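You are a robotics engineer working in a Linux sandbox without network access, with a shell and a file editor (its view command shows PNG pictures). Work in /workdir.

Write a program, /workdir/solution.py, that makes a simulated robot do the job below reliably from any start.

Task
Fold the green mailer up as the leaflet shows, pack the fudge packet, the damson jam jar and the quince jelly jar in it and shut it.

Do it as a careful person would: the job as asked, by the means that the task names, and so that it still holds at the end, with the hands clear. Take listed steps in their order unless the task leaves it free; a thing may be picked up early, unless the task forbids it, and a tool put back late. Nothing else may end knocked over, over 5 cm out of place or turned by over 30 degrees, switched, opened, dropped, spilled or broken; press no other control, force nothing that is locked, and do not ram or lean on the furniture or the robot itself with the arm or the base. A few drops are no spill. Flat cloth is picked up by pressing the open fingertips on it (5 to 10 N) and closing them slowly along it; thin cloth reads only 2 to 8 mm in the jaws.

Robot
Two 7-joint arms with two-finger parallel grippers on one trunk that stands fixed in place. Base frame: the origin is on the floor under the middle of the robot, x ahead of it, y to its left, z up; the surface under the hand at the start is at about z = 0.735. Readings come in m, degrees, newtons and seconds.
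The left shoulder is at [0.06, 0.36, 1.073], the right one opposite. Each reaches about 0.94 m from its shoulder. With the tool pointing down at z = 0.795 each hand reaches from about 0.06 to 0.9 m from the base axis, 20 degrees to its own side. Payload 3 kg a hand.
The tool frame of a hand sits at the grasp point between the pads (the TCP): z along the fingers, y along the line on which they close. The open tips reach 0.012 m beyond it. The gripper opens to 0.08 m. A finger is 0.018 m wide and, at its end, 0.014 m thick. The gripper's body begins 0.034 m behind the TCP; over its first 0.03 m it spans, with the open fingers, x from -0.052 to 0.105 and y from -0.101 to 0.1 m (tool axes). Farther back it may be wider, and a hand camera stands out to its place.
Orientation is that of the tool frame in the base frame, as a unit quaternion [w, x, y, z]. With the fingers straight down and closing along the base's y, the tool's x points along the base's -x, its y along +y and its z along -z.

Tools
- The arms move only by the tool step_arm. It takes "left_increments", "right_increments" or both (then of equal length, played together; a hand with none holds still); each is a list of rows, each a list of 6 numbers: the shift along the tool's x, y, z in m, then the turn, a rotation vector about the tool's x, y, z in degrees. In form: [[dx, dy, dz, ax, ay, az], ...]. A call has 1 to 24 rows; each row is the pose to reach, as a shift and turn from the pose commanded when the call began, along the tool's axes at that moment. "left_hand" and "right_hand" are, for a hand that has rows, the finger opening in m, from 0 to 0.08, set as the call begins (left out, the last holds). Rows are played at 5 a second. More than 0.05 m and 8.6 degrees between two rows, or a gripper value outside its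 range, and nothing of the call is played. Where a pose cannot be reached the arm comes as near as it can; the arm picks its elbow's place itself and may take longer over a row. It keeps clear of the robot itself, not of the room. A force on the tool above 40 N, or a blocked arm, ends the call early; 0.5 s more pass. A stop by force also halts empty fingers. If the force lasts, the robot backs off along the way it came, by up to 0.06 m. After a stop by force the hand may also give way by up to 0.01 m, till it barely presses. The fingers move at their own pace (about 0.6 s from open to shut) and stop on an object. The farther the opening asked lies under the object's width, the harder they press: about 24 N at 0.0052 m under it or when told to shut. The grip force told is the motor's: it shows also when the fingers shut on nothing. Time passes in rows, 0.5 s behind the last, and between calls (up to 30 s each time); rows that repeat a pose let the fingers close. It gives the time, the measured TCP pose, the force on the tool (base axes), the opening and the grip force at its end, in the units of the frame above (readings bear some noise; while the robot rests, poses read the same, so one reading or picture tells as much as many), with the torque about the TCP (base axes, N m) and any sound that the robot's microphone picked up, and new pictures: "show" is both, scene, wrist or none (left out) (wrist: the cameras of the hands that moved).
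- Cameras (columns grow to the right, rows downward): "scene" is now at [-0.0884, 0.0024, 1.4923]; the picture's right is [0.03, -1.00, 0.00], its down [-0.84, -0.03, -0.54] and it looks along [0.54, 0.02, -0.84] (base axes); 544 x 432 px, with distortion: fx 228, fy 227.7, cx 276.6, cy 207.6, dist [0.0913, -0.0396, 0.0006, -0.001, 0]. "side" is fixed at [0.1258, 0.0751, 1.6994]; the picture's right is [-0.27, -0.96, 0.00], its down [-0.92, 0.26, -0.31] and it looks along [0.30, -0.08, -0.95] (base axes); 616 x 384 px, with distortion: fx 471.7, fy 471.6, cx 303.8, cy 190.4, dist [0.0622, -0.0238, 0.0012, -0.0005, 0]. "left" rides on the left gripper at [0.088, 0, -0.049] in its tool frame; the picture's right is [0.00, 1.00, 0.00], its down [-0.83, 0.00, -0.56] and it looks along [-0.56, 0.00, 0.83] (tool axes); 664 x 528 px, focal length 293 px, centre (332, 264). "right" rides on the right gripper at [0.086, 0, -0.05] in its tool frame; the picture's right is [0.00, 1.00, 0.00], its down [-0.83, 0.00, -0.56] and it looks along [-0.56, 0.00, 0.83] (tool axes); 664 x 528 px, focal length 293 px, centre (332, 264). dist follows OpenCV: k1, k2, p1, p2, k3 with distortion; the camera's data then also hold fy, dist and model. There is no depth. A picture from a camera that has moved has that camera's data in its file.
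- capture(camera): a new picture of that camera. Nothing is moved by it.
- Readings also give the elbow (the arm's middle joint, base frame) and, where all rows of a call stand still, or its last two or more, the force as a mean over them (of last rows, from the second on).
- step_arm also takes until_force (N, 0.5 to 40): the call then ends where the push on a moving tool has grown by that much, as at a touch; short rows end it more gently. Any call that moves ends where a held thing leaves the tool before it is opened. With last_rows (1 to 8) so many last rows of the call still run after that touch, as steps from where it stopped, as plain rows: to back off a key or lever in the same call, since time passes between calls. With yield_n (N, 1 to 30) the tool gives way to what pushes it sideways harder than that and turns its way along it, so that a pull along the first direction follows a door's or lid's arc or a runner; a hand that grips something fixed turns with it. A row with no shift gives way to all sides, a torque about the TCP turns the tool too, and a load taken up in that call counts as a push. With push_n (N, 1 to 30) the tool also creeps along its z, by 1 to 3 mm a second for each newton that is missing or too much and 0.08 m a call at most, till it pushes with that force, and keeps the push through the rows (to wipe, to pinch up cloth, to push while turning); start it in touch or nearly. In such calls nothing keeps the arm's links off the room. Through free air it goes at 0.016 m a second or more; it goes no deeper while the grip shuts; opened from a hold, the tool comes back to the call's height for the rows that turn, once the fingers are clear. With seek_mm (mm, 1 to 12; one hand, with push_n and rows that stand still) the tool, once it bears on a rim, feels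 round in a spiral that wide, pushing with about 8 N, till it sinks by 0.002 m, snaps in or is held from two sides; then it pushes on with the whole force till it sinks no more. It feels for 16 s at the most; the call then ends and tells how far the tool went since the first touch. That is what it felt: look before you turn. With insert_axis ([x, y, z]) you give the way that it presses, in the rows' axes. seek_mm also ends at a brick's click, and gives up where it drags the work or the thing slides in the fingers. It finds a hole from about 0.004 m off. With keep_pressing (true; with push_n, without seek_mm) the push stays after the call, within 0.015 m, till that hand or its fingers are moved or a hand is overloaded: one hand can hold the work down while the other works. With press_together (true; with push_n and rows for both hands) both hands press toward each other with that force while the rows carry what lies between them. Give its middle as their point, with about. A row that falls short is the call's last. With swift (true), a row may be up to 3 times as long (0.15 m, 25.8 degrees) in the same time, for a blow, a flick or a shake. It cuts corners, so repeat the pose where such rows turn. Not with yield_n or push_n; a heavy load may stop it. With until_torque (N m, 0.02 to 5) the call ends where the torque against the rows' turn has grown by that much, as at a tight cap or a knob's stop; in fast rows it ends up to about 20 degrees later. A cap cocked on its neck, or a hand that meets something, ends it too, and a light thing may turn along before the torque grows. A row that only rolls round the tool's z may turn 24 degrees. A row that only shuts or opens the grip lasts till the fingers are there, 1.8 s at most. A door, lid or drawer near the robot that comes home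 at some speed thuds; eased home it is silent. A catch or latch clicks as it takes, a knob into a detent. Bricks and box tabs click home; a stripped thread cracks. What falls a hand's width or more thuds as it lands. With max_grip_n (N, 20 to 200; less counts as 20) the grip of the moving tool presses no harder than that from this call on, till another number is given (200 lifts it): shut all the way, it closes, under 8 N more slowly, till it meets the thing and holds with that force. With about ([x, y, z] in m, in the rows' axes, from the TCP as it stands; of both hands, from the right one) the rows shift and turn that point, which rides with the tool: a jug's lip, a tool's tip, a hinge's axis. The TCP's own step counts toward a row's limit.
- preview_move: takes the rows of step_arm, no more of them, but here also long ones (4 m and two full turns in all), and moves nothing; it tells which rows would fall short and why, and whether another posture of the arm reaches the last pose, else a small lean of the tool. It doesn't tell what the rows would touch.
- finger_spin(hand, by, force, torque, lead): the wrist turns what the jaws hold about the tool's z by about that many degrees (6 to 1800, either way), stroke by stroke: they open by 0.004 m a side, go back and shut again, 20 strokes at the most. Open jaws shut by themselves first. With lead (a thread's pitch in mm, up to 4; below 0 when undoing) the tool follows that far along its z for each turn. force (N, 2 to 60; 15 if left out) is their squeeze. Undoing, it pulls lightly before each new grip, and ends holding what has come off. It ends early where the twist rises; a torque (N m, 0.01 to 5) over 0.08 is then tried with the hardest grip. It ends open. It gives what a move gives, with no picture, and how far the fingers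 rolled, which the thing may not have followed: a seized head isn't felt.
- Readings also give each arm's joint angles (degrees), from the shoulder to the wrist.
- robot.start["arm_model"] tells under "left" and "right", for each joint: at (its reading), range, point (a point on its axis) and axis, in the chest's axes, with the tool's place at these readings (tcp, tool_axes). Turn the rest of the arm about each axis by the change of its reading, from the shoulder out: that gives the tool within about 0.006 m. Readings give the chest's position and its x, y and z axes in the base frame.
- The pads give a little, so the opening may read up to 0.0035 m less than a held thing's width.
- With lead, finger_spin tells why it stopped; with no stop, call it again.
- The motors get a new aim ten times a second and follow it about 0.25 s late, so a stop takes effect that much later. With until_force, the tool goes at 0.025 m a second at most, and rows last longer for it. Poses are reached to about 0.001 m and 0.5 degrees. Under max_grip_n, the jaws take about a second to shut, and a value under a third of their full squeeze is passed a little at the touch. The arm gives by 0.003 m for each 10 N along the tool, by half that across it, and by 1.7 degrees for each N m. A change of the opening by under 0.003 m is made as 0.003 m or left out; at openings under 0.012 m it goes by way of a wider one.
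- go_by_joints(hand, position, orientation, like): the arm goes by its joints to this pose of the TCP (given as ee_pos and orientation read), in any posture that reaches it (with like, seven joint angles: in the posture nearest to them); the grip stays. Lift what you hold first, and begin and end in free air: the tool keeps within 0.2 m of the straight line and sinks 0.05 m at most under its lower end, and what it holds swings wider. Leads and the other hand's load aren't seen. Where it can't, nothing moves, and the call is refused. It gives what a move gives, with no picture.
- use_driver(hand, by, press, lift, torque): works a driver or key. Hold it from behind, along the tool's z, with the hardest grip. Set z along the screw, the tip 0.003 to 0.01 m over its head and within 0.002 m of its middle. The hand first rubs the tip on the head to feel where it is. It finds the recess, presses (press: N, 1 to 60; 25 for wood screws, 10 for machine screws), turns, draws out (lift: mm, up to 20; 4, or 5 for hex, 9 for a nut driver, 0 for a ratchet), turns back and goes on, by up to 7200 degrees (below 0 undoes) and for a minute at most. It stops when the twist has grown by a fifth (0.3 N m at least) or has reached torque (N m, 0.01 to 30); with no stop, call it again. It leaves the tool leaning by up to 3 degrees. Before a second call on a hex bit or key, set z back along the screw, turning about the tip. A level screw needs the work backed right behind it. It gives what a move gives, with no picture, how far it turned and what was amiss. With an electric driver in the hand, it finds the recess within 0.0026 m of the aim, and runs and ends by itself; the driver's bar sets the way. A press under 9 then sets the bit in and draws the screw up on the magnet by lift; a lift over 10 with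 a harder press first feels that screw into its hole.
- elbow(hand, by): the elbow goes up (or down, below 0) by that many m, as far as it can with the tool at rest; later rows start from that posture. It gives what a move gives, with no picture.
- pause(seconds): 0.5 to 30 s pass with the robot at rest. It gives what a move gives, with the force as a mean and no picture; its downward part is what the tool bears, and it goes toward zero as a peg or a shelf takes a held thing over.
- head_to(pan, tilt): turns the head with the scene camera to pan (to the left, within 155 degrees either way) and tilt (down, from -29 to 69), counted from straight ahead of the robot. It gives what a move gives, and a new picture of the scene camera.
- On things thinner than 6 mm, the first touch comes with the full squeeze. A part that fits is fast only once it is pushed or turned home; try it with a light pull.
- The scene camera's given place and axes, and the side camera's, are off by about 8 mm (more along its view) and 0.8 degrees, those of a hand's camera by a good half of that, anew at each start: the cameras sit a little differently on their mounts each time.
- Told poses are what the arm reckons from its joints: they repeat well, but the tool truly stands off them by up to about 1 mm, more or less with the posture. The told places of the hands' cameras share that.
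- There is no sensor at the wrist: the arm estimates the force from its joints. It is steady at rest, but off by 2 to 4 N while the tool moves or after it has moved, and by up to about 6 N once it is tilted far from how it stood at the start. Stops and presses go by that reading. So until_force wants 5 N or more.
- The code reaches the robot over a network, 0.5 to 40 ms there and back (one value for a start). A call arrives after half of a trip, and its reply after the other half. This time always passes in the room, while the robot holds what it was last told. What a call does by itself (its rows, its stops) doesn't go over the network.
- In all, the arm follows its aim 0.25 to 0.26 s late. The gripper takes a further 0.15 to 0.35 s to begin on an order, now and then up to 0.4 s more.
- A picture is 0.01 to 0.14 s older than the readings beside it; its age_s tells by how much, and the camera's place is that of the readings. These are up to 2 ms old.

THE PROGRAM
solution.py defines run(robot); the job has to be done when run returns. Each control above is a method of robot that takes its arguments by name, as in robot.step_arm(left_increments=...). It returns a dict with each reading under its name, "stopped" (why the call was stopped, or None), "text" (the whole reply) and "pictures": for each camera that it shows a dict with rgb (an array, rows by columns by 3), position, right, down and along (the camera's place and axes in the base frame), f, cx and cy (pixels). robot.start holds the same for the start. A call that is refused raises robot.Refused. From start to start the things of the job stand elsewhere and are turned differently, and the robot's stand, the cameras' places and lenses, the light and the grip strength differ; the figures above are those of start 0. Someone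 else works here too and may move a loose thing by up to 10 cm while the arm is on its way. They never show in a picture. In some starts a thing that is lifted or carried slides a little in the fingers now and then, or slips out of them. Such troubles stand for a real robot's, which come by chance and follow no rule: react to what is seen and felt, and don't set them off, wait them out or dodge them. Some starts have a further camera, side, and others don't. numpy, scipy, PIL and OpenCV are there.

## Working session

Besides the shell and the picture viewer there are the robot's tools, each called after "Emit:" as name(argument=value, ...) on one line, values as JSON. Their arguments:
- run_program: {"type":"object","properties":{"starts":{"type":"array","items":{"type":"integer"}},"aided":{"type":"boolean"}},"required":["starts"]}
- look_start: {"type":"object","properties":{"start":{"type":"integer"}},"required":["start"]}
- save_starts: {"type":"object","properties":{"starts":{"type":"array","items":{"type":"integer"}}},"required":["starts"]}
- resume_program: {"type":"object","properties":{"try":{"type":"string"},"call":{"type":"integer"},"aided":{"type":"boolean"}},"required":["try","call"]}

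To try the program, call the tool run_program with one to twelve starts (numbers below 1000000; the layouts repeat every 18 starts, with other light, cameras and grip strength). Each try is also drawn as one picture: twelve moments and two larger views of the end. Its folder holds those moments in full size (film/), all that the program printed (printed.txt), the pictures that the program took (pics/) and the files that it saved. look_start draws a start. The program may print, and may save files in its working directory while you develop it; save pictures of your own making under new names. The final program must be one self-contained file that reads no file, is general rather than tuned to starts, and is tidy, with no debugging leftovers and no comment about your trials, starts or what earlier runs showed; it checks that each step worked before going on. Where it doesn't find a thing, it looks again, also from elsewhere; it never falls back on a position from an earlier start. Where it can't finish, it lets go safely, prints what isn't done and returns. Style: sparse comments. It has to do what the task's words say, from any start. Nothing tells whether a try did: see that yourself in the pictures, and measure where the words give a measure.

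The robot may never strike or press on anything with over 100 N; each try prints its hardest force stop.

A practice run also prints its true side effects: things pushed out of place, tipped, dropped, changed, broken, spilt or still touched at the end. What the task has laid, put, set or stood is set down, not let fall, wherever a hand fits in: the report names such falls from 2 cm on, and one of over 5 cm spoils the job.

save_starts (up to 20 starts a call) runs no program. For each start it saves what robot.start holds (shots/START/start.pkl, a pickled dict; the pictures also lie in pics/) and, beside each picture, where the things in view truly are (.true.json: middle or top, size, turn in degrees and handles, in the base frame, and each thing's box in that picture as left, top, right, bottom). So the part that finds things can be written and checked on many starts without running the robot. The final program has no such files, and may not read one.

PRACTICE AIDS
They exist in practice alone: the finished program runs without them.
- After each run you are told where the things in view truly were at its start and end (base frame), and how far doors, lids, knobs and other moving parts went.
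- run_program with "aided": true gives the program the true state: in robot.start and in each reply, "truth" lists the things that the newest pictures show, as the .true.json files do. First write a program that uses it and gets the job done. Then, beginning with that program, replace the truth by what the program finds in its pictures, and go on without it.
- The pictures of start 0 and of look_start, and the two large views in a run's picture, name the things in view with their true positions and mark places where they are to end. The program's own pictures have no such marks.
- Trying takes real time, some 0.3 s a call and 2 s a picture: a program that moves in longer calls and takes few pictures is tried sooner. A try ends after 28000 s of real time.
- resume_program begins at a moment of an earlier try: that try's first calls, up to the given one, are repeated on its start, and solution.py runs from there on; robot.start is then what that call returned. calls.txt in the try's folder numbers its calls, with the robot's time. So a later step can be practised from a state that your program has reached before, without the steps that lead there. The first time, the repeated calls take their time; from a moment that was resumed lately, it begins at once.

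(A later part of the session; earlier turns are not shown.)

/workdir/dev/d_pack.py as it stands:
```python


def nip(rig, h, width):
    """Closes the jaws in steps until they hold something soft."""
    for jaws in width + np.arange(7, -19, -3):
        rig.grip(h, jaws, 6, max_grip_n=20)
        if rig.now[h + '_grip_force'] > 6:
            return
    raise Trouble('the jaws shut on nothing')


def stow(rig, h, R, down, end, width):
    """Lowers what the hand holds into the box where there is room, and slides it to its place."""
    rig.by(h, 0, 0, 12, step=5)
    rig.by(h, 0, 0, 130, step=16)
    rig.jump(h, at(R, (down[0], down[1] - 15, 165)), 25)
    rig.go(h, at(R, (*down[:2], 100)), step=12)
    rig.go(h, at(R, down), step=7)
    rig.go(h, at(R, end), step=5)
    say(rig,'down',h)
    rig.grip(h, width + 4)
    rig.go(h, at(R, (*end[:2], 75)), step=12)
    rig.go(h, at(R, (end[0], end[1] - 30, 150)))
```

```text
truly, parts that move: green mailer left front ear turns from 90 (shut) to 0 (open) degrees: -0 at the start, -0 to 154.7 on the way, 89.4 at the end; green mailer left inner wall turns from 90 (shut) to 0 (open) degrees: -0 at the start, -0 to 119.1 on the way, 90.4 at the end; green mailer left wall top turns from 90 (shut) to 0 (open) degrees: -0 at the start, -0.2 to 89.9 on the way, 88.9 at the end; green mailer left outer wall turns from 90 (shut) to 0 (open) degrees: -0 at the start, -0.1 to 112 on the way, 89.6 at the end; green mailer right front ear turns from 90 (shut) to 0 (open) degrees: -0 at the start, -0 to 157.4 on the way, 89.5 at the end; green mailer right inner wall turns from 90 (shut) to 0 (open) degrees: -0 at the start, -0 to 111.9 on the way, 88.8 at the end; green mailer right wall top turns from 90 (shut) to 0 (open) degrees: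 -0 at the start, -0 to 98.9 on the way, 90.5 at the end; green mailer front wall turns from 90 (shut) to 0 (open) degrees: 0 at the start, -13.4 to 105 on the way, 89.2 at the end
The mailer is folded, packed and shut.

start 71: the program ran to its end; ended at 950 s after 512 calls; force stops 0; side effects: none; picture: runs/164_start71/film.png
truly, at the start (base frame, m): green mailer middle [0.43, -0.011, 0.736], turned 144.0 degrees; fudge packet middle [0.54, -0.23, 0.744], turned 41.0 degrees; green mailer inside top [0.428, -0.014, 0.738], turned 144.0 degrees; damson jam jar middle [0.357, 0.265, 0.755], turned -58.0 degrees; quince jelly jar middle [0.308, 0.168, 0.755], turned -4.0 degrees; green mailer left inner wall middle [0.585, -0.124, 0.736], turned to -0.0 degrees (shut 90.0, open 0.0); green mailer left wall top middle [0.557, -0.104, 0.736], turned to -0.0 degrees (shut 90.0, open 0.0); green mailer left back ear middle [0.471, -0.139, 0.736], turned to 0.0 degrees (shut 90.0, open 0.0); green mailer left outer wall middle [0.529, -0.083, 0.736], turned to -0.0 degrees (shut 90.0, open 0.0); green mailer left lid wing middle [0.419, -0.2, 0.736], turned to 0.0 degrees (shut 90.0, open 0.0); green mailer left front ear middle [0.565, -0.011, 0.736], turned to -0.0 degrees (shut 90.0, open 0.0); green mailer back wall middle [0.383, -0.076, 0.736], turned to -0.0 degrees (shut 90.0, open 0.0); green mailer lid middle [0.336, -0.139, 0.736], turned to -0.0 degrees (shut 90.0, open 0.0); green mailer right front ear middle [0.389, 0.117, 0.736], turned to -0.0 degrees (shut 90.0, open 0.0); green mailer front wall middle [0.478, 0.054, 0.736], turned to 0.0 degrees (shut 90.0, open 0.0); green mailer tuck flap middle [0.292, -0.2, 0.736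], turned to -0.0 degrees (shut 90.0, open 0.0)
truly, at the end (base frame, m): green mailer middle [0.466, 0.009, 0.736], turned 85.0 degrees; fudge packet middle [0.461, -0.033, 0.747], turned -2.0 degrees; green mailer inside top [0.462, 0.01, 0.738], turned 85.0 degrees; damson jam jar middle [0.492, 0.038, 0.758], turned -107.0 degrees; quince jelly jar middle [0.449, 0.01, 0.758], turned -11.0 degrees; green mailer left wall top middle [0.458, -0.078, 0.8], turned to 88.6 degrees (shut 90.0, open 0.0); green mailer right wall top middle [0.474, 0.097, 0.8], turned to 90.3 degrees (shut 90.0, open 0.0); green mailer left outer wall middle [0.457, -0.081, 0.768], turned to 89.6 degrees (shut 90.0, open 0.0); green mailer right outer wall middle [0.475, 0.1, 0.768], turned to 89.6 degrees (shut 90.0, open 0.0); green mailer left front ear middle [0.486, -0.081, 0.767], turned to 89.4 degrees (shut 90.0, open 0.0); green mailer right back ear middle [0.447, 0.099, 0.766], turned to 89.4 degrees (shut 90.0, open 0.0); green mailer left lid wing middle [0.457, -0.069, 0.774], turned to 91.4 degrees (shut 90.0, open 0.0); green mailer left inner wall middle [0.458, -0.074, 0.769], turned to 90.8 degrees (shut 90.0, open 0.0); green mailer right inner wall middle [0.474, 0.093, 0.769], turned to 89.0 degrees (shut 90.0, open 0.0); green mailer right lid wing middle [0.471, 0.087, 0.774], turned to 94.4 degrees (shut 90.0, open 0.0); green mailer right front ear middle [0.502, 0.094, 0.767], turned to 89.5 degrees (shut 90.0, open 0.0)
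truly, parts that move: green mailer left inner wall turns from 90 (shut) to 0 (open) degrees: -0 at the start, -0 to 119.5 on the way, 90.8 at the end; green mailer left wall top turns from 90 (shut) to 0 (open) degrees: -0 at the start, -0.2 to 89.8 on the way, 88.6 at the end; green mailer left back ear turns from 90 (shut) to 0 (open) degrees: 0 at the start, 0 to 134.8 on the way, 89.4 at the end; green mailer left outer wall turns from 90 (shut) to 0 (open) degrees: -0 at the start, -0.4 to 112.3 on the way, 89.6 at the end; green mailer left lid wing turns from 90 (shut) to 0 (open) degrees: 0 at the start, -1.5 to 154.8 on the way, 91.4 at the end; green mailer left front ear turns from 90 (shut) to 0 (open) degrees: -0 at the start, -0 to 156.5 on the way, 89.4 at the end; green mailer back wall turns from 90 (shut) to 0 (open) degrees: -0 at the start, -0 to 115.1 on the way, 91.2 at the end; green mailer lid turns from 90 (shut) to 0 (open) degrees: -0 at the start, -1.8 to 91.5 on the way, 91.5 at the end
The mailer is folded, packed and shut.
```

```bash
cd /workdir; ls; ls runs | tail -20; ls runs/164_start59 runs/164_start60; cat runs/164_start59/printed.txt; cat runs/164_start60/printed.txt; wc -l p/*.py
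```

```text
dev
p
pics
runs
shots
sol_155.py
sol_clean1.py
sol_clean2.py
solution.py
start0
159_start38
159_start41
160_start36
161_start36
162_start12
162_start7
163_start12
163_start7
164_start54
164_start56
164_start57
164_start59
164_start60
164_start61
164_start63
164_start64
164_start66
164_start67
164_start69
164_start71
runs/164_start59:
calls.txt
film
film.png
pics
printed.txt
solution.py

runs/164_start60:
calls.txt
film
film.png
pics
printed.txt
solution.py
Stopped: the tab did not click into its slot. Not done: lock the side walls; pack the fudge and the jars; shut the lid
Stopped: the lid does not stay down. Not done: shut the lid
  316 p/a_base.py
  168 p/b_flat.py
  241 p/c_side.py
   55 p/d_pack.py
   31 p/dry.py
  140 p/e_shut.py
    6 p/ed.py
   16 p/fin.py
   13 p/mk.py
   32 p/off.py
   13 p/t1.py
   10 p/t2.py
   10 p/t3.py
    8 p/t4.py
    7 p/t5.py
   13 p/t6.py
    8 p/t7.py
    9 p/t8.py
  208 p/v_eye.py
  146 p/w_look.py
    1 p/x1.py
   14 p/x2.py
   25 p/x3.py
   17 p/x4.py
   22 p/x9.py
  115 p/x_item.py
   11 p/xa.py
   24 p/xb.py
   21 p/xl.py
   36 p/y_main.py
   92 p/z_dbg.py
 1828 total
```

```bash
cd /workdir; cat p/a_base.py p/c_side.py
```

```text
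"""Folds a roll-end mailer from its flat blank, packs it and shuts it. Lengths are in mm, angles in degrees."""
import re
from contextlib import suppress

import cv2
import numpy as np
from scipy.ndimage import map_coordinates
from scipy.spatial.transform import Rotation

TABLE, MIDDLE, TIP = 735.0, 10.0, 12.3
DOWN = np.diag([-1.0, 1.0, -1.0])
HANDS = ('left', 'right')
CAMERAS = (*HANDS, 'scene')
SIGN = {'left': 1, 'right': -1}
# Corners of the gripper's body, plug and camera in the tool frame.
BULK = np.array([(x, s * y, z) for s in (-1, 1) for x, y, z in (
    (-20, 100, -34), (20, 100, -34), (-32, 100, -92), (32, 100, -92), (-52, 17, -40), (72, 16, -36), (108, 16, -36))])


class Trouble(Exception):
    """A step did not come out as planned."""


class Dropped(Trouble):
    """The card slipped out of the jaws."""


def vec(*a):
    return np.array(a, float)


def cs(a):
    return np.cos(np.radians(a))


def sn(a):
    return np.sin(np.radians(a))


def wrap(a, period=360):
    return (a + period / 2) % period - period / 2


def turn(axis, a):
    x, y, z = axis
    k = np.array([[0, -z, y], [z, 0, -x], [-y, x, 0.0]])
    return np.eye(3) + sn(a) * k + (1 - cs(a)) * k @ k


def rx(a):
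    return turn((1, 0, 0), a)


def ry(a):
    return turn((0, 1, 0), a)


def rz(a):
    return turn((0, 0, 1), a)


def hand(camera, toward=0, lean=0):
    """Fingers down, camera at one azimuth, the wrist leaning toward another."""
    return turn((-sn(toward), cs(toward), 0), lean) @ rz(camera - 180) @ DOWN


def at(R, point, x=0, y=0):
    """The pose that puts the point x, y of the fingertips' end face there."""
    return np.asarray(point, float) - R @ vec(x, y, TIP), R


def shifted(pose, *d):
    return pose[0] + vec(*d), pose[1]


# Parent panel, point and axis of each crease, in the mailer's own frame: x along the base, y toward the lid.
HINGES = {'front': ('base', (0, -49), (-1, 0)), 'back': ('base', (0, 49), (1, 0)),
          'lid': ('back', (0, 112), (1, 0)), 'flap': ('lid', (0, 206.6), (1, 0))}
for _end, _s in (('L', -1), ('R', 1)):
    for _name, _parent, _x in (('fear', 'front', 87.4), ('bear', 'back', 87.4), ('out', 'base', 90.8),
                               ('top', 'out' + _end, 153.8), ('in', 'top' + _end, 160.6), ('wing', 'lid', 79.6)):
        HINGES[_name + _end] = (_parent, (_s * _x, 0), (0, -_s))


def panel(name, folds):
    if name == 'base':
        return np.eye(3), vec(0, 0, 1.5)
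    parent, point, axis = HINGES[name]
    R, t = panel(parent, folds)
    Q, point = turn((*axis, 0), folds.get(name, 0)), vec(*point, 0)
    return R @ Q, t + R @ (point - Q @ point)


def tipping(a):
    """Rolls the mailer backward about the crease of its back wall."""
    crease = vec(0, 49, 1.5)
    return rx(-a), crease - rx(-a) @ crease


def on(name, folds, x, y, z=0):
    """Where a point of the flat blank is once the card is folded."""
    R, t = panel(name, folds)
    return R @ vec(x, y, z) + t


def against(R, name, folds, x, y, face=-1, gap=0):
    """The pose in which the shut fingertips touch a panel's outer (-1) or inner face."""
    normal = panel(name, folds)[0][:, 2] * face
    off = 1.5 + gap + 9 * abs(normal @ R[:, 0]) + 14 * abs(normal @ R[:, 1])
    return at(R, on(name, folds, x, y) + normal * off)


class Rig:
    """The two arms, moved in mm in a frame that lies on the table."""

    def __init__(self, robot):
        self.robot, self.now = robot, robot.start
        self.frame()
        self.goal = {h: self.measured(h) for h in HANDS}
        self.heard, self.clicks, self.load = '', 0, None
        self.mounts = {camera: np.zeros(6) for camera in CAMERAS}
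        self.box, *self.items = things()
        self.folds = {}
        self.site, self.turning, self.wall = vec(470, 60), None, -np.inf
        self.arms = {h: {k: np.array(v, float) for k, v in self.now['arm_model'][h].items()} for h in HANDS}
        self.chest = 1000 * vec(*self.now['chest position']), np.array(self.now['chest axes']).T

    def call(self, name, **kw):
        reply = getattr(self.robot, name)(**kw)
        if 'left_ee_pos' in reply:
            self.now = reply
        self.clicks += 'click' in reply.get('text', '')
        return reply

    def frame(self, x=0, y=0, yaw=0, tip=0):
        R, t = tipping(tip)
        self.where, self.origin, self.axes = vec(x, y, yaw, tip), vec(x, y, TABLE) + rz(yaw) @ t, rz(yaw) @ R

    def measured(self, h):
        w, x, y, z = self.now[h + '_orientation']
        return 1000 * vec(*self.now[h + '_ee_pos']), Rotation.from_quat([x, y, z, w]).as_matrix()

    def local(self, pose):
        return self.axes.T @ (pose[0] - self.origin), self.axes.T @ pose[1]

    def world(self, pose):
        return self.origin + self.axes @ pose[0], self.axes @ pose[1]

    def pose(self, h):
        return self.local(self.measured(h))

    def aim(self, h):
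        return self.local(self.goal[h])

    def force(self, h):
        return self.axes.T @ vec(*self.now[h + '_wrist_force'])

    def opening(self, h):
        return 1000 * self.now[h + '_opening']

    def pinches(self, h):
        return 1.5 < self.opening(h) < 9

    def rows(self, paths, step, swing):
        """Cuts paths with equally many poses into rows that are played together."""
        rows, last = {h: [] for h in paths}, dict(self.goal)
        for poses in zip(*paths.values()):
            ends = {h: self.world(p) for h, p in zip(paths, poses)}
            spin = {h: Rotation.from_matrix(last[h][1].T @ R).as_rotvec() for h, (_, R) in ends.items()}
            n = max(max(np.linalg.norm(ends[h][0] - last[h][0]) / step, np.degrees(np.linalg.norm(spin[h])) / swing)
                    for h in ends)
            n = max(1, int(np.ceil(n - 1e-6)))
            for h, (p, _) in ends.items():
                p0, R0 = last[h]
                rows[h] += [(p0 + (p - p0) * i / n, R0 @ Rotation.from_rotvec(spin[h] * i / n).as_matrix())
                            for i in range(1, n + 1)]
            last.update(ends)
        return rows

    def move(self, paths, step=40, swing=8, jaws=None, strict=True, holder=None, **kw):
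        """Follows the paths, while the holder keeps the card. Unless strict, a stop or a pose out of reach only ends it."""
        rows, jaws = self.rows(paths, step, swing), jaws or {}
        self.heard = ''
        if min((BULK @ R[2]).min() + p[2] for h in rows for p, R in rows[h]) < TABLE - 1:
            raise Trouble('the hand would meet the table')
        args = {h + '_hand': jaws[h] / 1000 for h in jaws if jaws[h] is not None}
        jolts = 0
        for _ in range(40):
            for h in paths:
                p0, R0 = self.goal[h]
                args[h + '_increments'] = [
                    np.r_[R0.T @ (p - p0) / 1000, Rotation.from_matrix(R0.T @ R).as_rotvec(degrees=True)].tolist()
                    for p, R in rows[h][:24]]
            reply = self.call('step_arm', **args, **kw)
            self.heard += reply['text']
            if holder and self.opening(holder) < 1.5:
                trace(self, reply); print('  DROPPED')  #D
                self.goal.update({h: self.measured(h) for h in paths})
                raise Dropped('the mailer slipped out of the jaws')
            stop, short = reply['stopped'], 'as far as the arm can' in reply['text']
            if not stop and not short:
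                self.goal.update({h: rows[h][:24][-1] for h in paths})
                rows, args = {h: rows[h][24:] for h in paths}, {}
                if not any(rows.values()):
                    return True
                continue
            trace(self, reply)  #D
            wanted, self.goal = self.goal, {h: self.measured(h) for h in HANDS}
            # A stop also relaxes the idle hand, which has to bear down again.
            for h in set(HANDS) - set(paths):
                if np.linalg.norm(wanted[h][0] - self.goal[h][0]) > 1.5:
                    self.go(h, self.local(wanted[h]), step=3, strict=strict)
            if not strict:
                return False
            # Card that gives way between the jaws is taken for a lost load, and one jolt may be card that caught.
            jolts += 'left the tool' not in (stop or '')
            if short or jolts > 1:
                raise Trouble('a pose is out of reach' if short else 'the arm met something')
            done = int(re.search(r'row (\d+)', stop + reply['text']).group(1)) - 1
            rows = self.rows({h: [*map(self.local, rows[h][done:])] for h in paths}, step, swing)
        raise Trouble('the arm keeps being stopped')

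    def go(self, h, *poses, step=40, swing=8, jaws=None, **kw):
        return self.move({h: poses}, step, swing, {h: jaws}, **kw)

    def by(self, h, *d, **kw):
        return self.go(h, shifted(self.aim(h), *d), **kw)

    def grip(self, h, jaws, rows=4, **kw):
        return self.go(h, *[self.aim(h)] * rows, jaws=jaws, **kw)

    def probe(self, h, step, most, force=4):
        """Goes on in steps until the hand bears on something; the first step has to be free."""
        way = vec(*step) / np.linalg.norm(step)
        self.by(h, *step)
        free = self.force(h)
        for _ in range(most):
            self.by(h, *step)
            if (free - self.force(h)) @ way > force:
                return self.pose(h)[0]
        raise Trouble('nothing was felt where it should be')

    def chain(self, h, q):
        """The joints' places and axes, and the tool's pose, at these joint angles."""
        model = self.arms[h]
        R, t, points, spins = self.chest[1], self.chest[0], [], []
        for point, axis, a in zip(1000 * model['point'], model['axis'], q - model['at']):
            points.append(R @ point + t)
            spins.append(R @ axis / np.linalg.norm(axis))
            Q = turn(spins[-1], a)
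            R, t = Q @ R, Q @ (t - points[-1]) + points[-1]
        return np.array(points), np.array(spins), R @ (1000 * model['tcp']) + t, R @ model['tool_axes'].T

    def room(self, h, q):
        """How far the elbow and the forearm stay from the wall at the table's right end."""
        p, spin, _, _ = self.chain(h, q)
        bulges = p[3] + 55 * spin[3], p[3] - 55 * spin[3], p[5] - 80 * spin[5], p[5] - 80 * spin[5] - 150 * spin[4], p[5]
        return min(b[1] for b in bulges) - 55 - self.wall

    def solve(self, h, pose, q):
        low, high = self.arms[h]['range'].T
        for _ in range(40):
            points, spins, tcp, R = self.chain(h, q)
            miss = np.r_[pose[0] - tcp, 300 * Rotation.from_matrix(pose[1] @ R.T).as_rotvec()]
            if np.linalg.norm(miss) < 1:
                cramp = np.maximum(0, 40 - np.minimum(q - low, high - q)).sum()
                return abs(q[4]) + 3 * cramp + 5 * max(0, 10 - q[5]), [*map(float, q)]
            J = np.vstack([np.cross(spins, tcp - points).T, 300 * spins.T])
            J[:, 2] = 0
            d = np.degrees(J.T @ np.linalg.solve(J @ J.T + 100 * np.eye(6), miss))
            q = np.clip(q + d * min(1, 20 / np.abs(d).max()), low + 3, high - 3)
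        return np.inf, []

    def posture(self, h, pose, swivel=0):
        """How cramped a pose in the base frame is, and its joint angles with the elbow up and clear of the wall."""
        found = [(np.inf, [])]
        for other in swivel, 25 - swivel, -30, -60:
            cost, q = min(self.solve(h, pose, vec(0, 25, other, 130, q5, 40, q7)) for q5, q7 in (
                (0, -30), (70, -130), (-70, 60), (70, 20), (-70, -100), (130, -140), (-130, -20)))
            if q:
                lack = max(0, 20 - self.room(h, q))
                found.append((cost + abs(other - swivel) + 20 * lack, q))
                if not lack:
                    break
        return min(found)

    def jump(self, h, pose, swivel=0):
        """A long way through free air, gone by the joints so that the elbow does not wander."""
        p, R = self.world(pose)
        x, y, z, w = map(float, Rotation.from_matrix(R).as_quat())
        like = self.posture(h, (p, R), swivel)[1]
        if not like:
            print('  NO POSTURE', h, p.round())  #D
            return self.go(h, pose)
        try:
            reply = self.call('go_by_joints', hand=h, position=[*map(float, p / 1000)], orientation=[w, x, y, z], like=like)
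        except self.robot.Refused:
            print('  REFUSED jump', h, p.round())  #D
            return self.go(h, pose)
        self.goal[h] = self.measured(h)
        if np.abs(vec(*like) - self.now[h + '_joint angles']).max() > 30: print('  POSTURE', np.round(like)); say(self, '', h)  #D
        if reply['stopped']:
            trace(self, reply)  #D
            raise Trouble('the arm met something')

    def rise(self, h, height, step=40):
        p, R = self.aim(h)
        if p[2] < height - 1:
            self.go(h, (vec(*p[:2], height), R), step=step)

    def travel(self, h, pose, height, jaws=None, swivel=0):
        """Up to that height, across, and down to the pose."""
        self.rise(h, height)
        self.jump(h, (vec(*pose[0][:2], max(height, pose[0][2])), pose[1]), swivel)
        self.go(h, (vec(*pose[0][:2], min(max(height, pose[0][2]), pose[0][2] + 35)), pose[1]), jaws=jaws)
        self.go(h, pose, step=12)


WORKER = {1: 'left', -1: 'right'}
END = {1: 'R', -1: 'L'}


def front_grip(s, slope, height=47):
    """Holds the front wall at the end away from side s."""
    point = on('front', {'front': slope}, -s * (68 if s < 0 else 56), -49 - height)
    return point, rx(90 - slope) @ hand(90 + 90 * s, 90 + 90 * s, 25)


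def take_front(rig, s, slope):
    """Comes down leaning outward, so that the camera passes a side wall that stands. A tipped mailer is partly righted."""
    h, held, righted = WORKER[-s], max(slope, 62), rig.where[3] / 3
    first = np.clip(slope - 14, 62, 66) - righted
    R, line = front_grip(s, first)[1], min(slope, max(first, slope - 10))
    rig.travel(h, (front_grip(s, line, 95)[0], R), 200, 54, 25)
    rig.go(h, (front_grip(s, line)[0], R), (front_grip(s, slope)[0], front_grip(s, held - righted)[1]), step=10, swing=5)
    pinch(rig, h)
    rig.frame(*rig.where - (0, 0, 0, righted))
    rig.go(h, front_grip(s, held), step=5)


def let_go(rig, h, jaws=40):
    rig.grip(h, jaws, 3)
    up = np.cross((1, 0, 0), rig.aim(h)[1][:, 1])
    rig.by(h, *(60 * up * np.sign(up[2])), step=20)


def carry(rig, s):
    """Takes the held mailer to the work site, where it stands on its base with the front away from the robot."""
    h, start, path = WORKER[-s], rig.where, []
    held, way = rig.aim(h), vec(*rig.site, 90, 0) - start
    way[2] = wrap(way[2])
    for t in np.linspace(0, 1, 13):
        rig.frame(*(start + t * way))
        path.append(rig.world(shifted(held, 0, 0, 4)))
    rig.go(h, *map(rig.local, path), held, step=20, holder=h)
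    rig.box.update(x=rig.site[0], y=rig.site[1], yaw=90, tipped=0)


def take_again(rig, s):
    """Finds the mailer where it fell, on its base or on its back, and brings it to the work site again."""
    if rig.aim(WORKER[s])[0][2] < 100:
        rig.by(WORKER[s], s * 80, 0, 0, step=15)
    let_go(rig, WORKER[-s])
    rig.frame()
    rest(rig, *HANDS)
    see_fallen(rig, dict(tipped=0), dict(tipped=1))
    take_front(rig, s, rig.box['front'])
    carry(rig, s)
    see(rig, WORKER[s], 'scene', front=62)


def holding(rig, s, step):
    """Does a step with the front wall in hand, and does it again if the mailer slips out."""
    for attempt in range(4):
        with suppress(Dropped):
            if attempt:
                take_again(rig, s)
            return step(rig, s)
    raise Trouble('the mailer keeps slipping out of the jaws')


def sideways(s, lean=58):
    return hand(90 + 90 * s, 90 - 90 * s, lean)


def fold_ears(rig, s):
    h, R, folds = WORKER[s], sideways(s), rig.box
    for ear, wall, y in (('bear', 'back', 1), ('fear', 'front', -1)):
        def pose(e, gap=0):
            p, _ = against(R, ear + END[s], {**folds, ear + END[s]: e}, s * 119.4, y * 70, gap=gap)
            up = vec(0, y * cs(folds[wall]), sn(folds[wall]))
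            return p + up * (36 - p[2]) / up[2], R

        before = shifted(pose(0, 16), s * 40, 0, 3)
        if y > 0:
            rig.travel(h, before, 150, 0)
        else:
            rig.go(h, before)
        rig.go(h, pose(0, 16), *map(pose, range(10, 121, 10)), step=8)
        rig.by(h, s * 65, 0, 5)


def scoop_side(rig, s):
    """The mailer is lifted for a moment, so that a finger gets under its side wall."""
    h, other, R = WORKER[s], WORKER[-s], sideways(s)
    if rig.aim(h)[0][2] > 100:
        rig.travel(h, at(R, (s * 250, 0, 45)), 150, 0)
    rig.go(h, at(R, (s * 250, 0, 45)))
    rig.by(other, 0, 0, 75, step=15, holder=other)
    rig.go(h, at(R, (s * 250, 0, 27)), at(R, (s * 190, 0, 27)), step=20, holder=other)
    rig.by(other, 0, 0, -75, step=10, holder=other)


def raise_side(rig, s):
    h, R, name = WORKER[s], sideways(s), END[s]

    def pose(a, r):
        return against(R, 'out' + name, {'out' + name: a}, s * (90.8 + r), 0)

    rig.go(h, *[pose(a, np.interp(a, (20, 40, 55, 90), (100, 88, 66, 52))) for a in range(20, 121, 5)], step=10)
    rig.call('pause', seconds=25)
    rig.go(h, shifted(pose(120, 52), s * 70, 0, 60), at(R, (s * 230, 0, 140)))


def prepare_sides(rig):
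    """On each side the ears are creased inward and the outer wall upward, while the other hand holds the front."""
    for s in 1, -1:
        h, end = WORKER[s], END[s]
        take_front(rig, s, rig.box['front'])
        if s < 0:
            let_go(rig, h)
            rest(rig, h)
        see(rig, h, 'scene', front=max(62, rig.box['front']))
        fold_ears(rig, s)
        rig.folds.update({'fear' + end: 58, 'bear' + end: 58})
        holding(rig, s, scoop_side)
        raise_side(rig, s)
        rest(rig, h)
        see(rig, h, 'scene', **{'fear' + end: 80, 'bear' + end: 80, 'out' + end: 62, 'top' + end: 3, 'in' + end: 3})
        check(rig, **{'out' + end: 40})


def lid_push(s, slope, back=0):
    """One open finger bears on the outside of the wing away from side s."""
    R = hand(90 + 90 * s, 90 + 90 * s, 40)
    return at(R, on('back', {'back': slope}, -s * 88, 174) - vec(0, 28, 0) - back * R[:, 2])


def raise_lid(rig, s, slope):
    h = WORKER[-s]
    rig.travel(h, shifted(lid_push(s, slope, 60), 0, 28, 0), 220, 56)
    rig.go(h, shifted(lid_push(s, slope), 0, 28, 0), step=15)
    rig.go(h, *[lid_push(s, a) for a in np.linspace(slope + 8, 94, 10)], step=6)


def astride(s, roll=0, yaw=0, pitch=0):
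    """Fingers either side of the side wall. A roll lowers the palm's inner end, a yaw swings it to the front."""
    return rz(s * yaw) @ ry(-s * roll) @ hand(-90, -90, 22 + pitch)


def hook(rig, s, z, roll=0, yaw=0):
    """The inner finger draws the inner wall over the ears and down."""
    h, R = WORKER[s], astride(s)
    rig.travel(h, at(R, (s * 240, -2, 86)), 200, 64, 25)
    way = (195, 88), (155, 106), (129, 107), (112, 101), (102, 88), (98, 73), (94, 58), (88, 50)
    end = vec(s * 87.4, -6.5, z + 11.4), astride(s, roll, yaw)
    rig.go(h, *[at(R, (s * a, -2, b)) for a, b in way], end, step=10, swing=4)


def bear(rig, h, force):
    """Sets the downward push of a hand."""
    for _ in range(12):
        miss = force - rig.force(h)[2]
        if abs(miss) < 1.5:
            return
        if not rig.by(h, 0, 0, -np.clip(miss / 3.3, -4, 2.5), step=1, strict=False) and 'limit' in rig.heard:
            return


def clamp(rig, s, limit):
    """The jaws sweep the tab over its slot, and pinch the ears between the two walls."""
    h = WORKER[s]
    for _ in range(8):
        if rig.now[h + '_grip_force'] > 15:
            if rig.opening(h) < limit:
                return
            # Rolling outward lifts a tab that drags on the base.
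            rig.go(h, (rig.aim(h)[0] + (0, 0, .4), ry(2 * s) @ rig.aim(h)[1]), strict=False)
        rig.grip(h, 0, 8, strict=False)
        st(rig,s,'shut')  #D
    raise Trouble('the inner wall jammed')


def trap_ears(rig, s):
    """Rolls a side over. The palm holds up the front wall and the other hand the back, till the jaws pinch the ears."""
    h, other = WORKER[s], WORKER[-s]
    rig.go(other, front_grip(s, 90), step=3)
    hook(rig, s, 43, 6, 14)
    rig.probe(h, (0, 0, -2), 12, 12)
    st(rig,s,'palm')  #D
    rig.grip(other, 20)
    let_go(rig, other, 26)
    rest(rig, other)
    raise_lid(rig, s, rig.box['back'])
    st(rig,s,'lid')  #D
    clamp(rig, s, 14)
    rig.go(h, (rig.aim(h)[0] + (0, 0, 1), astride(s, 0, 10)), (rig.aim(h)[0] + (0, 0, 1), astride(s)), swing=2)
    st(rig,s,'square')  #D


def latch(rig, s):
    """While the palm presses and the jaws pinch, a roll levers the tab into its slot and a twist lets the pads slip."""
    h = WORKER[s]
    for lever in (3, 6, 9, 12, 14, 7, 0) * 3:
        bear(rig, h, 28)
        if rig.clicks:
            return
        rig.go(h, *[(rig.aim(h)[0], astride(s, lever, 0, a)) for a in (0, -6, 3, -6, 0)], swing=3, strict=False)
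        st(rig,s,f'roll{lever}')  #D
    raise Trouble('the tab did not click into its slot')


def leave_side(rig, s):
    """Presses the roll fully home with open jaws, and looks at it."""
    h = WORKER[s]
    rig.go(h, *[rig.pose(h)] * 6, jaws=24, strict=False)
    rig.go(h, (rig.pose(h)[0] + (0, 0, 1), astride(s)), swing=3, strict=False)
    bear(rig, h, 28)
    st(rig,s,'seat')  #D
    rig.grip(h, 50, strict=False)
    rig.by(h, 0, -20, 75, step=15)
    rest(rig, h)
    see(rig, front=88, back=89, lid=-.5, **{k + END[s]: 90 for k in ('fear', 'bear', 'out', 'top', 'in')})
    check(rig, front=78, back=80)


def lock_left(rig):
    rig.clicks = 0
    trap_ears(rig, -1)
    latch(rig, -1)
    rig.by('left', 0, 25, 0, step=5)
    rig.by('left', 60, 30, 60)
    rest(rig, 'left')
    leave_side(rig, -1)


def lock_right(rig):
    rig.clicks = 0
    take_front(rig, 1, 88)
    hook(rig, 1, 34, 4)
    st(rig,1,'hooked')  #D
    clamp(rig, 1, 11.3)
    latch(rig, 1)
    let_go(rig, 'right', 26)
    rest(rig, 'right')
    leave_side(rig, 1)
    rig.folds['front'] = 90
```

```bash
cd /workdir; cat p/d_pack.py p/e_shut.py p/y_main.py
```

```text
def lower_in(rig, h, item, R, height, down, end):
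    """Carries a held item low to the box, lowers it where there is room, and slides it to its place."""
    def go(x, y, z, step, **kw):
        return rig.go(h, at(R, (x, y, z)), step=step, swing=6, strict=False, **kw) and holds(rig, h, item)

    side = 230 * SIGN[h]
    if not (rig.by(h, 0, 0, 35, step=8, strict=False) and go(side, -15, height + 47, 16)):
        return False
    see(rig, HANDS[h == 'left'], 'scene')
    if not go(side, -15, height + 90, 12):
        return False
    try:
        rig.jump(h, at(R, (down[0], down[1] - 10, height + 90)), 25)
    except Trouble:
        return False
    return go(*down[:2], height + 68, 10) and go(*down, 7, until_force=12) and set_down(rig, h, item, at(R, end))


def stow(rig, item, height, lean, tilt, down, end):
    """Puts an item into the box. One that slips out on the way is looked for and fetched again."""
    R = ry(tilt) @ hand(-90, -90, lean)
    for _ in range(4):
        h = HANDS[int(item['y'] < rig.box['y'])]
        take(rig, h, item, [hand(0, 0, lean)], height)
        placed = lower_in(rig, h, item, R, height, down, end)
        x, y, _ = rig.pose(h)[0]
        say(rig,f'down {placed}',h)  #D
        if not placed:
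            item['x'], item['y'] = rig.measured(h)[0][:2]
            below = at(rig.aim(h)[1], (x, y + 4, down[2] if abs(x) < 130 else height))
            set_down(rig, h, item, below if holds(rig, h, item) else rig.aim(h))
        rig.rise(h, 90, 12)
        rig.by(h, 0, -30, 75)
        rest(rig, h)
        look(rig,'in',*CAMERAS,only='back')  #D
        if placed or (abs(x) < 75 and abs(y) < 40 and not outside(rig, item)):
            return
    raise Trouble(f'the {item.name} could not be put in')


def outside(rig, item):
    if hunt(snap(rig), item, item.loose, 250) < .3:
        return False
    x, y, _ = rig.local((item.place(), DOWN))[0]
    return abs(x) > 95 or abs(y) > 55


def pack(rig):
    fudge, *jars = rig.items
    far, near = sorted(jars, key=lambda jar: -jar['x'])
    stow(rig, fudge, 5, 20, 6, (-32, 0, 25.5), (-35, 3, 25.5))
    stow(rig, far, 29, 22, 0, (26, 17, 33.5), (0, 19, 32.5))
    stow(rig, near, 29, 22, 0, (33, -18, 33.5), (33, -16, 32.5))


LID = vec(0, 50, 0)


def above(s, lean=0):
    return rx(lean) @ hand(90 - 90 * s, 90 - 90 * s, 10)


def hold_flap(rig, s):
    h = WORKER[s]
    rig.travel(h, at(above(s), LID + (0, 0, 185)), 250, 40, 25)
    pinch(rig, h)


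def swing(R, hinge, outward, a, jaws, gap=0):
    """The pose in which the front finger has carried a tab round its hinge by that angle."""
    along, normal = outward * cs(a) - vec(0, sn(a), 0), outward * sn(a) + vec(0, cs(a), 0)
    return at(R, hinge + 38 * along + normal * (1.5 + gap + 7 * abs(cs(a))) + vec(0, jaws / 2 + 7, 0))


def crease_wing(rig, s, last):
    """One finger carries the wing round, then the jaws squeeze it toward the lid, down to that last opening."""
    h, R, hinge, outward = WORKER[s], sideways(s, 86), LID + (s * 79.6, 0, 112), vec(s, 0, 0)
    start = swing(R, hinge, outward, 0, 60, 14)
    rig.travel(h, shifted(start, s * 50, 0, 0), 200, 60, 25)
    rig.go(h, start, *[swing(R, hinge, outward, a, 60) for a in range(10, 121, 10)], step=8)
    rig.go(h, at(R, hinge + (-28 * s, -5, 0)), step=5)
    for jaws in (44, 30, 17, 10, 0):
        if jaws >= last:
            middle = max(jaws / 2 - 35, min(2 - jaws / 2, -1.5))
            rig.go(h, *[at(R, hinge + (-28 * s, middle, 0))] * 3, jaws=jaws, step=5)


def leave_wing(rig, s):
    rig.grip(WORKER[s], 60)
    rig.by(WORKER[s], s * 90, 0, 0, step=15)
    rest(rig, WORKER[s])


def vee(lid, flap, jaws=29):
    """The pose in which one fingertip bears on the lid and the other on the flap."""
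    R, folds = above(-1, .85 * lid), {'back': 89.5, 'lid': lid, 'flap': flap}
    ridge, across = on('lid', folds, 15, 206.6), R[:, 1] * np.sign(R[1, 1])
    normals = -np.array([panel(k, folds)[0][1:, 2] for k in ('lid', 'flap')])
    yz = np.linalg.solve(normals, 1.5 - jaws / 2 * (normals @ across[1:]) * (1, -1))
    return at(R, ridge + (0, *yz))


def crease_wings(rig):
    """The second wing stays pinched against the lid, which holds the lid up while the flap is creased."""
    see(rig)
    hold_flap(rig, 1)
    crease_wing(rig, -1, 17)
    rig.call('pause', seconds=10)
    leave_wing(rig, -1)
    rig.grip('left', 40)
    rig.by('left', 0, 0, 60)
    rest(rig, 'left')
    see(rig, wingL=92)
    check(rig, wingL=75)
    hold_flap(rig, -1)
    crease_wing(rig, 1, 0)


def crease_flap(rig):
    """A finger carries the flap round, and the open jaws then hold it against the lid."""
    h, R, hinge, up = 'right', above(-1), LID + (15, 0, 159), vec(0, 0, 1)
    rig.grip(h, 60)
    rig.by(h, 0, 0, 45, step=15)
    start = swing(R, hinge, up, 0, 60, 12)
    rig.go(h, shifted(start, 0, 0, 35), start, step=15)
    rig.go(h, *[swing(R, hinge, up, a, 60) for a in range(10, 111, 10)], step=8)
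    rig.go(h, *[vee(-1, 112)] * 4, jaws=29, step=5)
    leave_wing(rig, 1)


def ease_wing(rig):
    """The wing that was pinched flat keeps more than a right angle, so a pad draws its tip outward again."""
    R = rz(-40) @ sideways(1, 86)

    def pose(a, reach=11, gap=0):
        return at(R, on('wingR', {**rig.box, 'wingR': a}, 133, 163) + rz(-40) @ vec(-reach, 30 - gap, 0))

    see(rig, 'left', 'scene', wingR=102, flap=110)
    check(rig, wingR=75, flap=95)
    rig.travel('left', pose(103, -45, 12), 170, 60, 25)
    rig.go('left', pose(103, 11, 12), pose(103), pose(99), pose(96), step=8)
    look(rig,'eased',*CAMERAS,only=ONLY)  #D
    rig.go('left', pose(96, 11, 12), pose(96, -45, 12), step=12)
    rest(rig, 'left')


def tuck(rig):
    """The left hand pins the box and the right steers the flap in behind the front wall. Tells if the lid went home."""
    def press(lid, lean):
        R = above(-1, lean)
        return at(R, on('lid', {'back': 89.5, 'lid': lid}, 15, 189, -1.5), y=14.5 * np.sign(R[1, 1]))

    R = sideways(1, 80)
    rig.jump('left', at(R, (220, 0, 150)), 25)
    rig.go('left', at(R, (120, -5, 95)), at(R, (87.5, -5, 83)), jaws=44, step=12)
    rig.probe('left', (0, 0, -2), 10, 9)
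    rig.go('right', *[vee(lid, 114) for lid in np.linspace(6, 60, 20)], step=6)
    look(rig,'L60','right','scene',only=ONLY)  #D
    way = press(63, 45), press(67, 30), press(72, 15), press(80, 8), press(86, 3)
    home = rig.go('right', *way, step=3, swing=5, strict=False)
    if home:
        bear(rig, 'right', 18)
        home = rig.pose('right')[0][2] < press(86, 3)[0][2] - 2
        print('pressed', rig.pose('right')[0][2] - press(86, 3)[0][2], home)  #D
    if home:
        rig.call('pause', seconds=30)
    rig.by('right', 0, 0, 70, step=10)
    rig.by('left', 40, 0, 40)
    rest(rig, *HANDS)
    return home


def see_lid(rig):
    """Measures the lid, which is either down or has sprung up again."""
    def guess(lid, flap):
        rig.box.update(lid=lid, flap=flap)
        return fit(pictures, rig.box, dict(x=15, y=15, yaw=8, lid=10, flap=10)), dict(rig.box)

    pictures = snap(rig)
    quality, best = max(guess(90, 90), guess(68, 78), key=lambda g: g[0])
    rig.box.update(best)
    error(rig, f'lid {quality:.2f}')  #D
    if quality < .6:
        raise Trouble('the mailer does not look as it should')
    rig.frame(best['x'], best['y'], best['yaw'])
    return best['lid']


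def shut(rig):
    see(rig, 'left', 'scene', wingR=95)
    check(rig, wingR=75, flap=95)
    if not tuck(rig) or see_lid(rig) < 80:
        raise Trouble('the lid does not stay down')


def give_up(rig):
    """Sets down what is held, opens both hands and takes them clear."""
    rig.goal = {h: rig.measured(h) for h in HANDS}
    for h in HANDS:
        try:
            if rig.load == h:
                rig.by(h, 0, 0, 20 - rig.aim(h)[0][2], step=5, until_force=9, strict=False)
            rig.grip(h, min(80, rig.opening(h) + 25), strict=False)
            p, R = rig.aim(h)
            rig.go(h, (p - 60 * R[:, 2], R), step=10, strict=False)
            rest(rig, h)
        except (Trouble, rig.robot.Refused) as trouble:
            print(f'The {h} hand could not be taken clear: {trouble}')


STEPS = (('lay the blank ready', (clear_table, pin_blank)),
         ('fold the front and back walls', (crease_walls,)),
         ('fold the ears and side walls', (prepare_sides,)),
         ('lock the side walls', (lock_left, lock_right)),
         ('pack the fudge and the jars', (pack,)),
         ('shut the lid', (crease_wings, crease_flap, ease_wing, shut)))


def run(robot):
    rig = Rig(robot)
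    for i, (_, stages) in enumerate(STEPS):
        try:
            for stage in stages:
                stage(rig)
        except (Trouble, robot.Refused) as trouble:
            give_up(rig)
            print(f'Stopped: {trouble}. Not done:', '; '.join(name for name, _ in STEPS[i:]))
            return
    print('The mailer is folded, packed and shut.')
```

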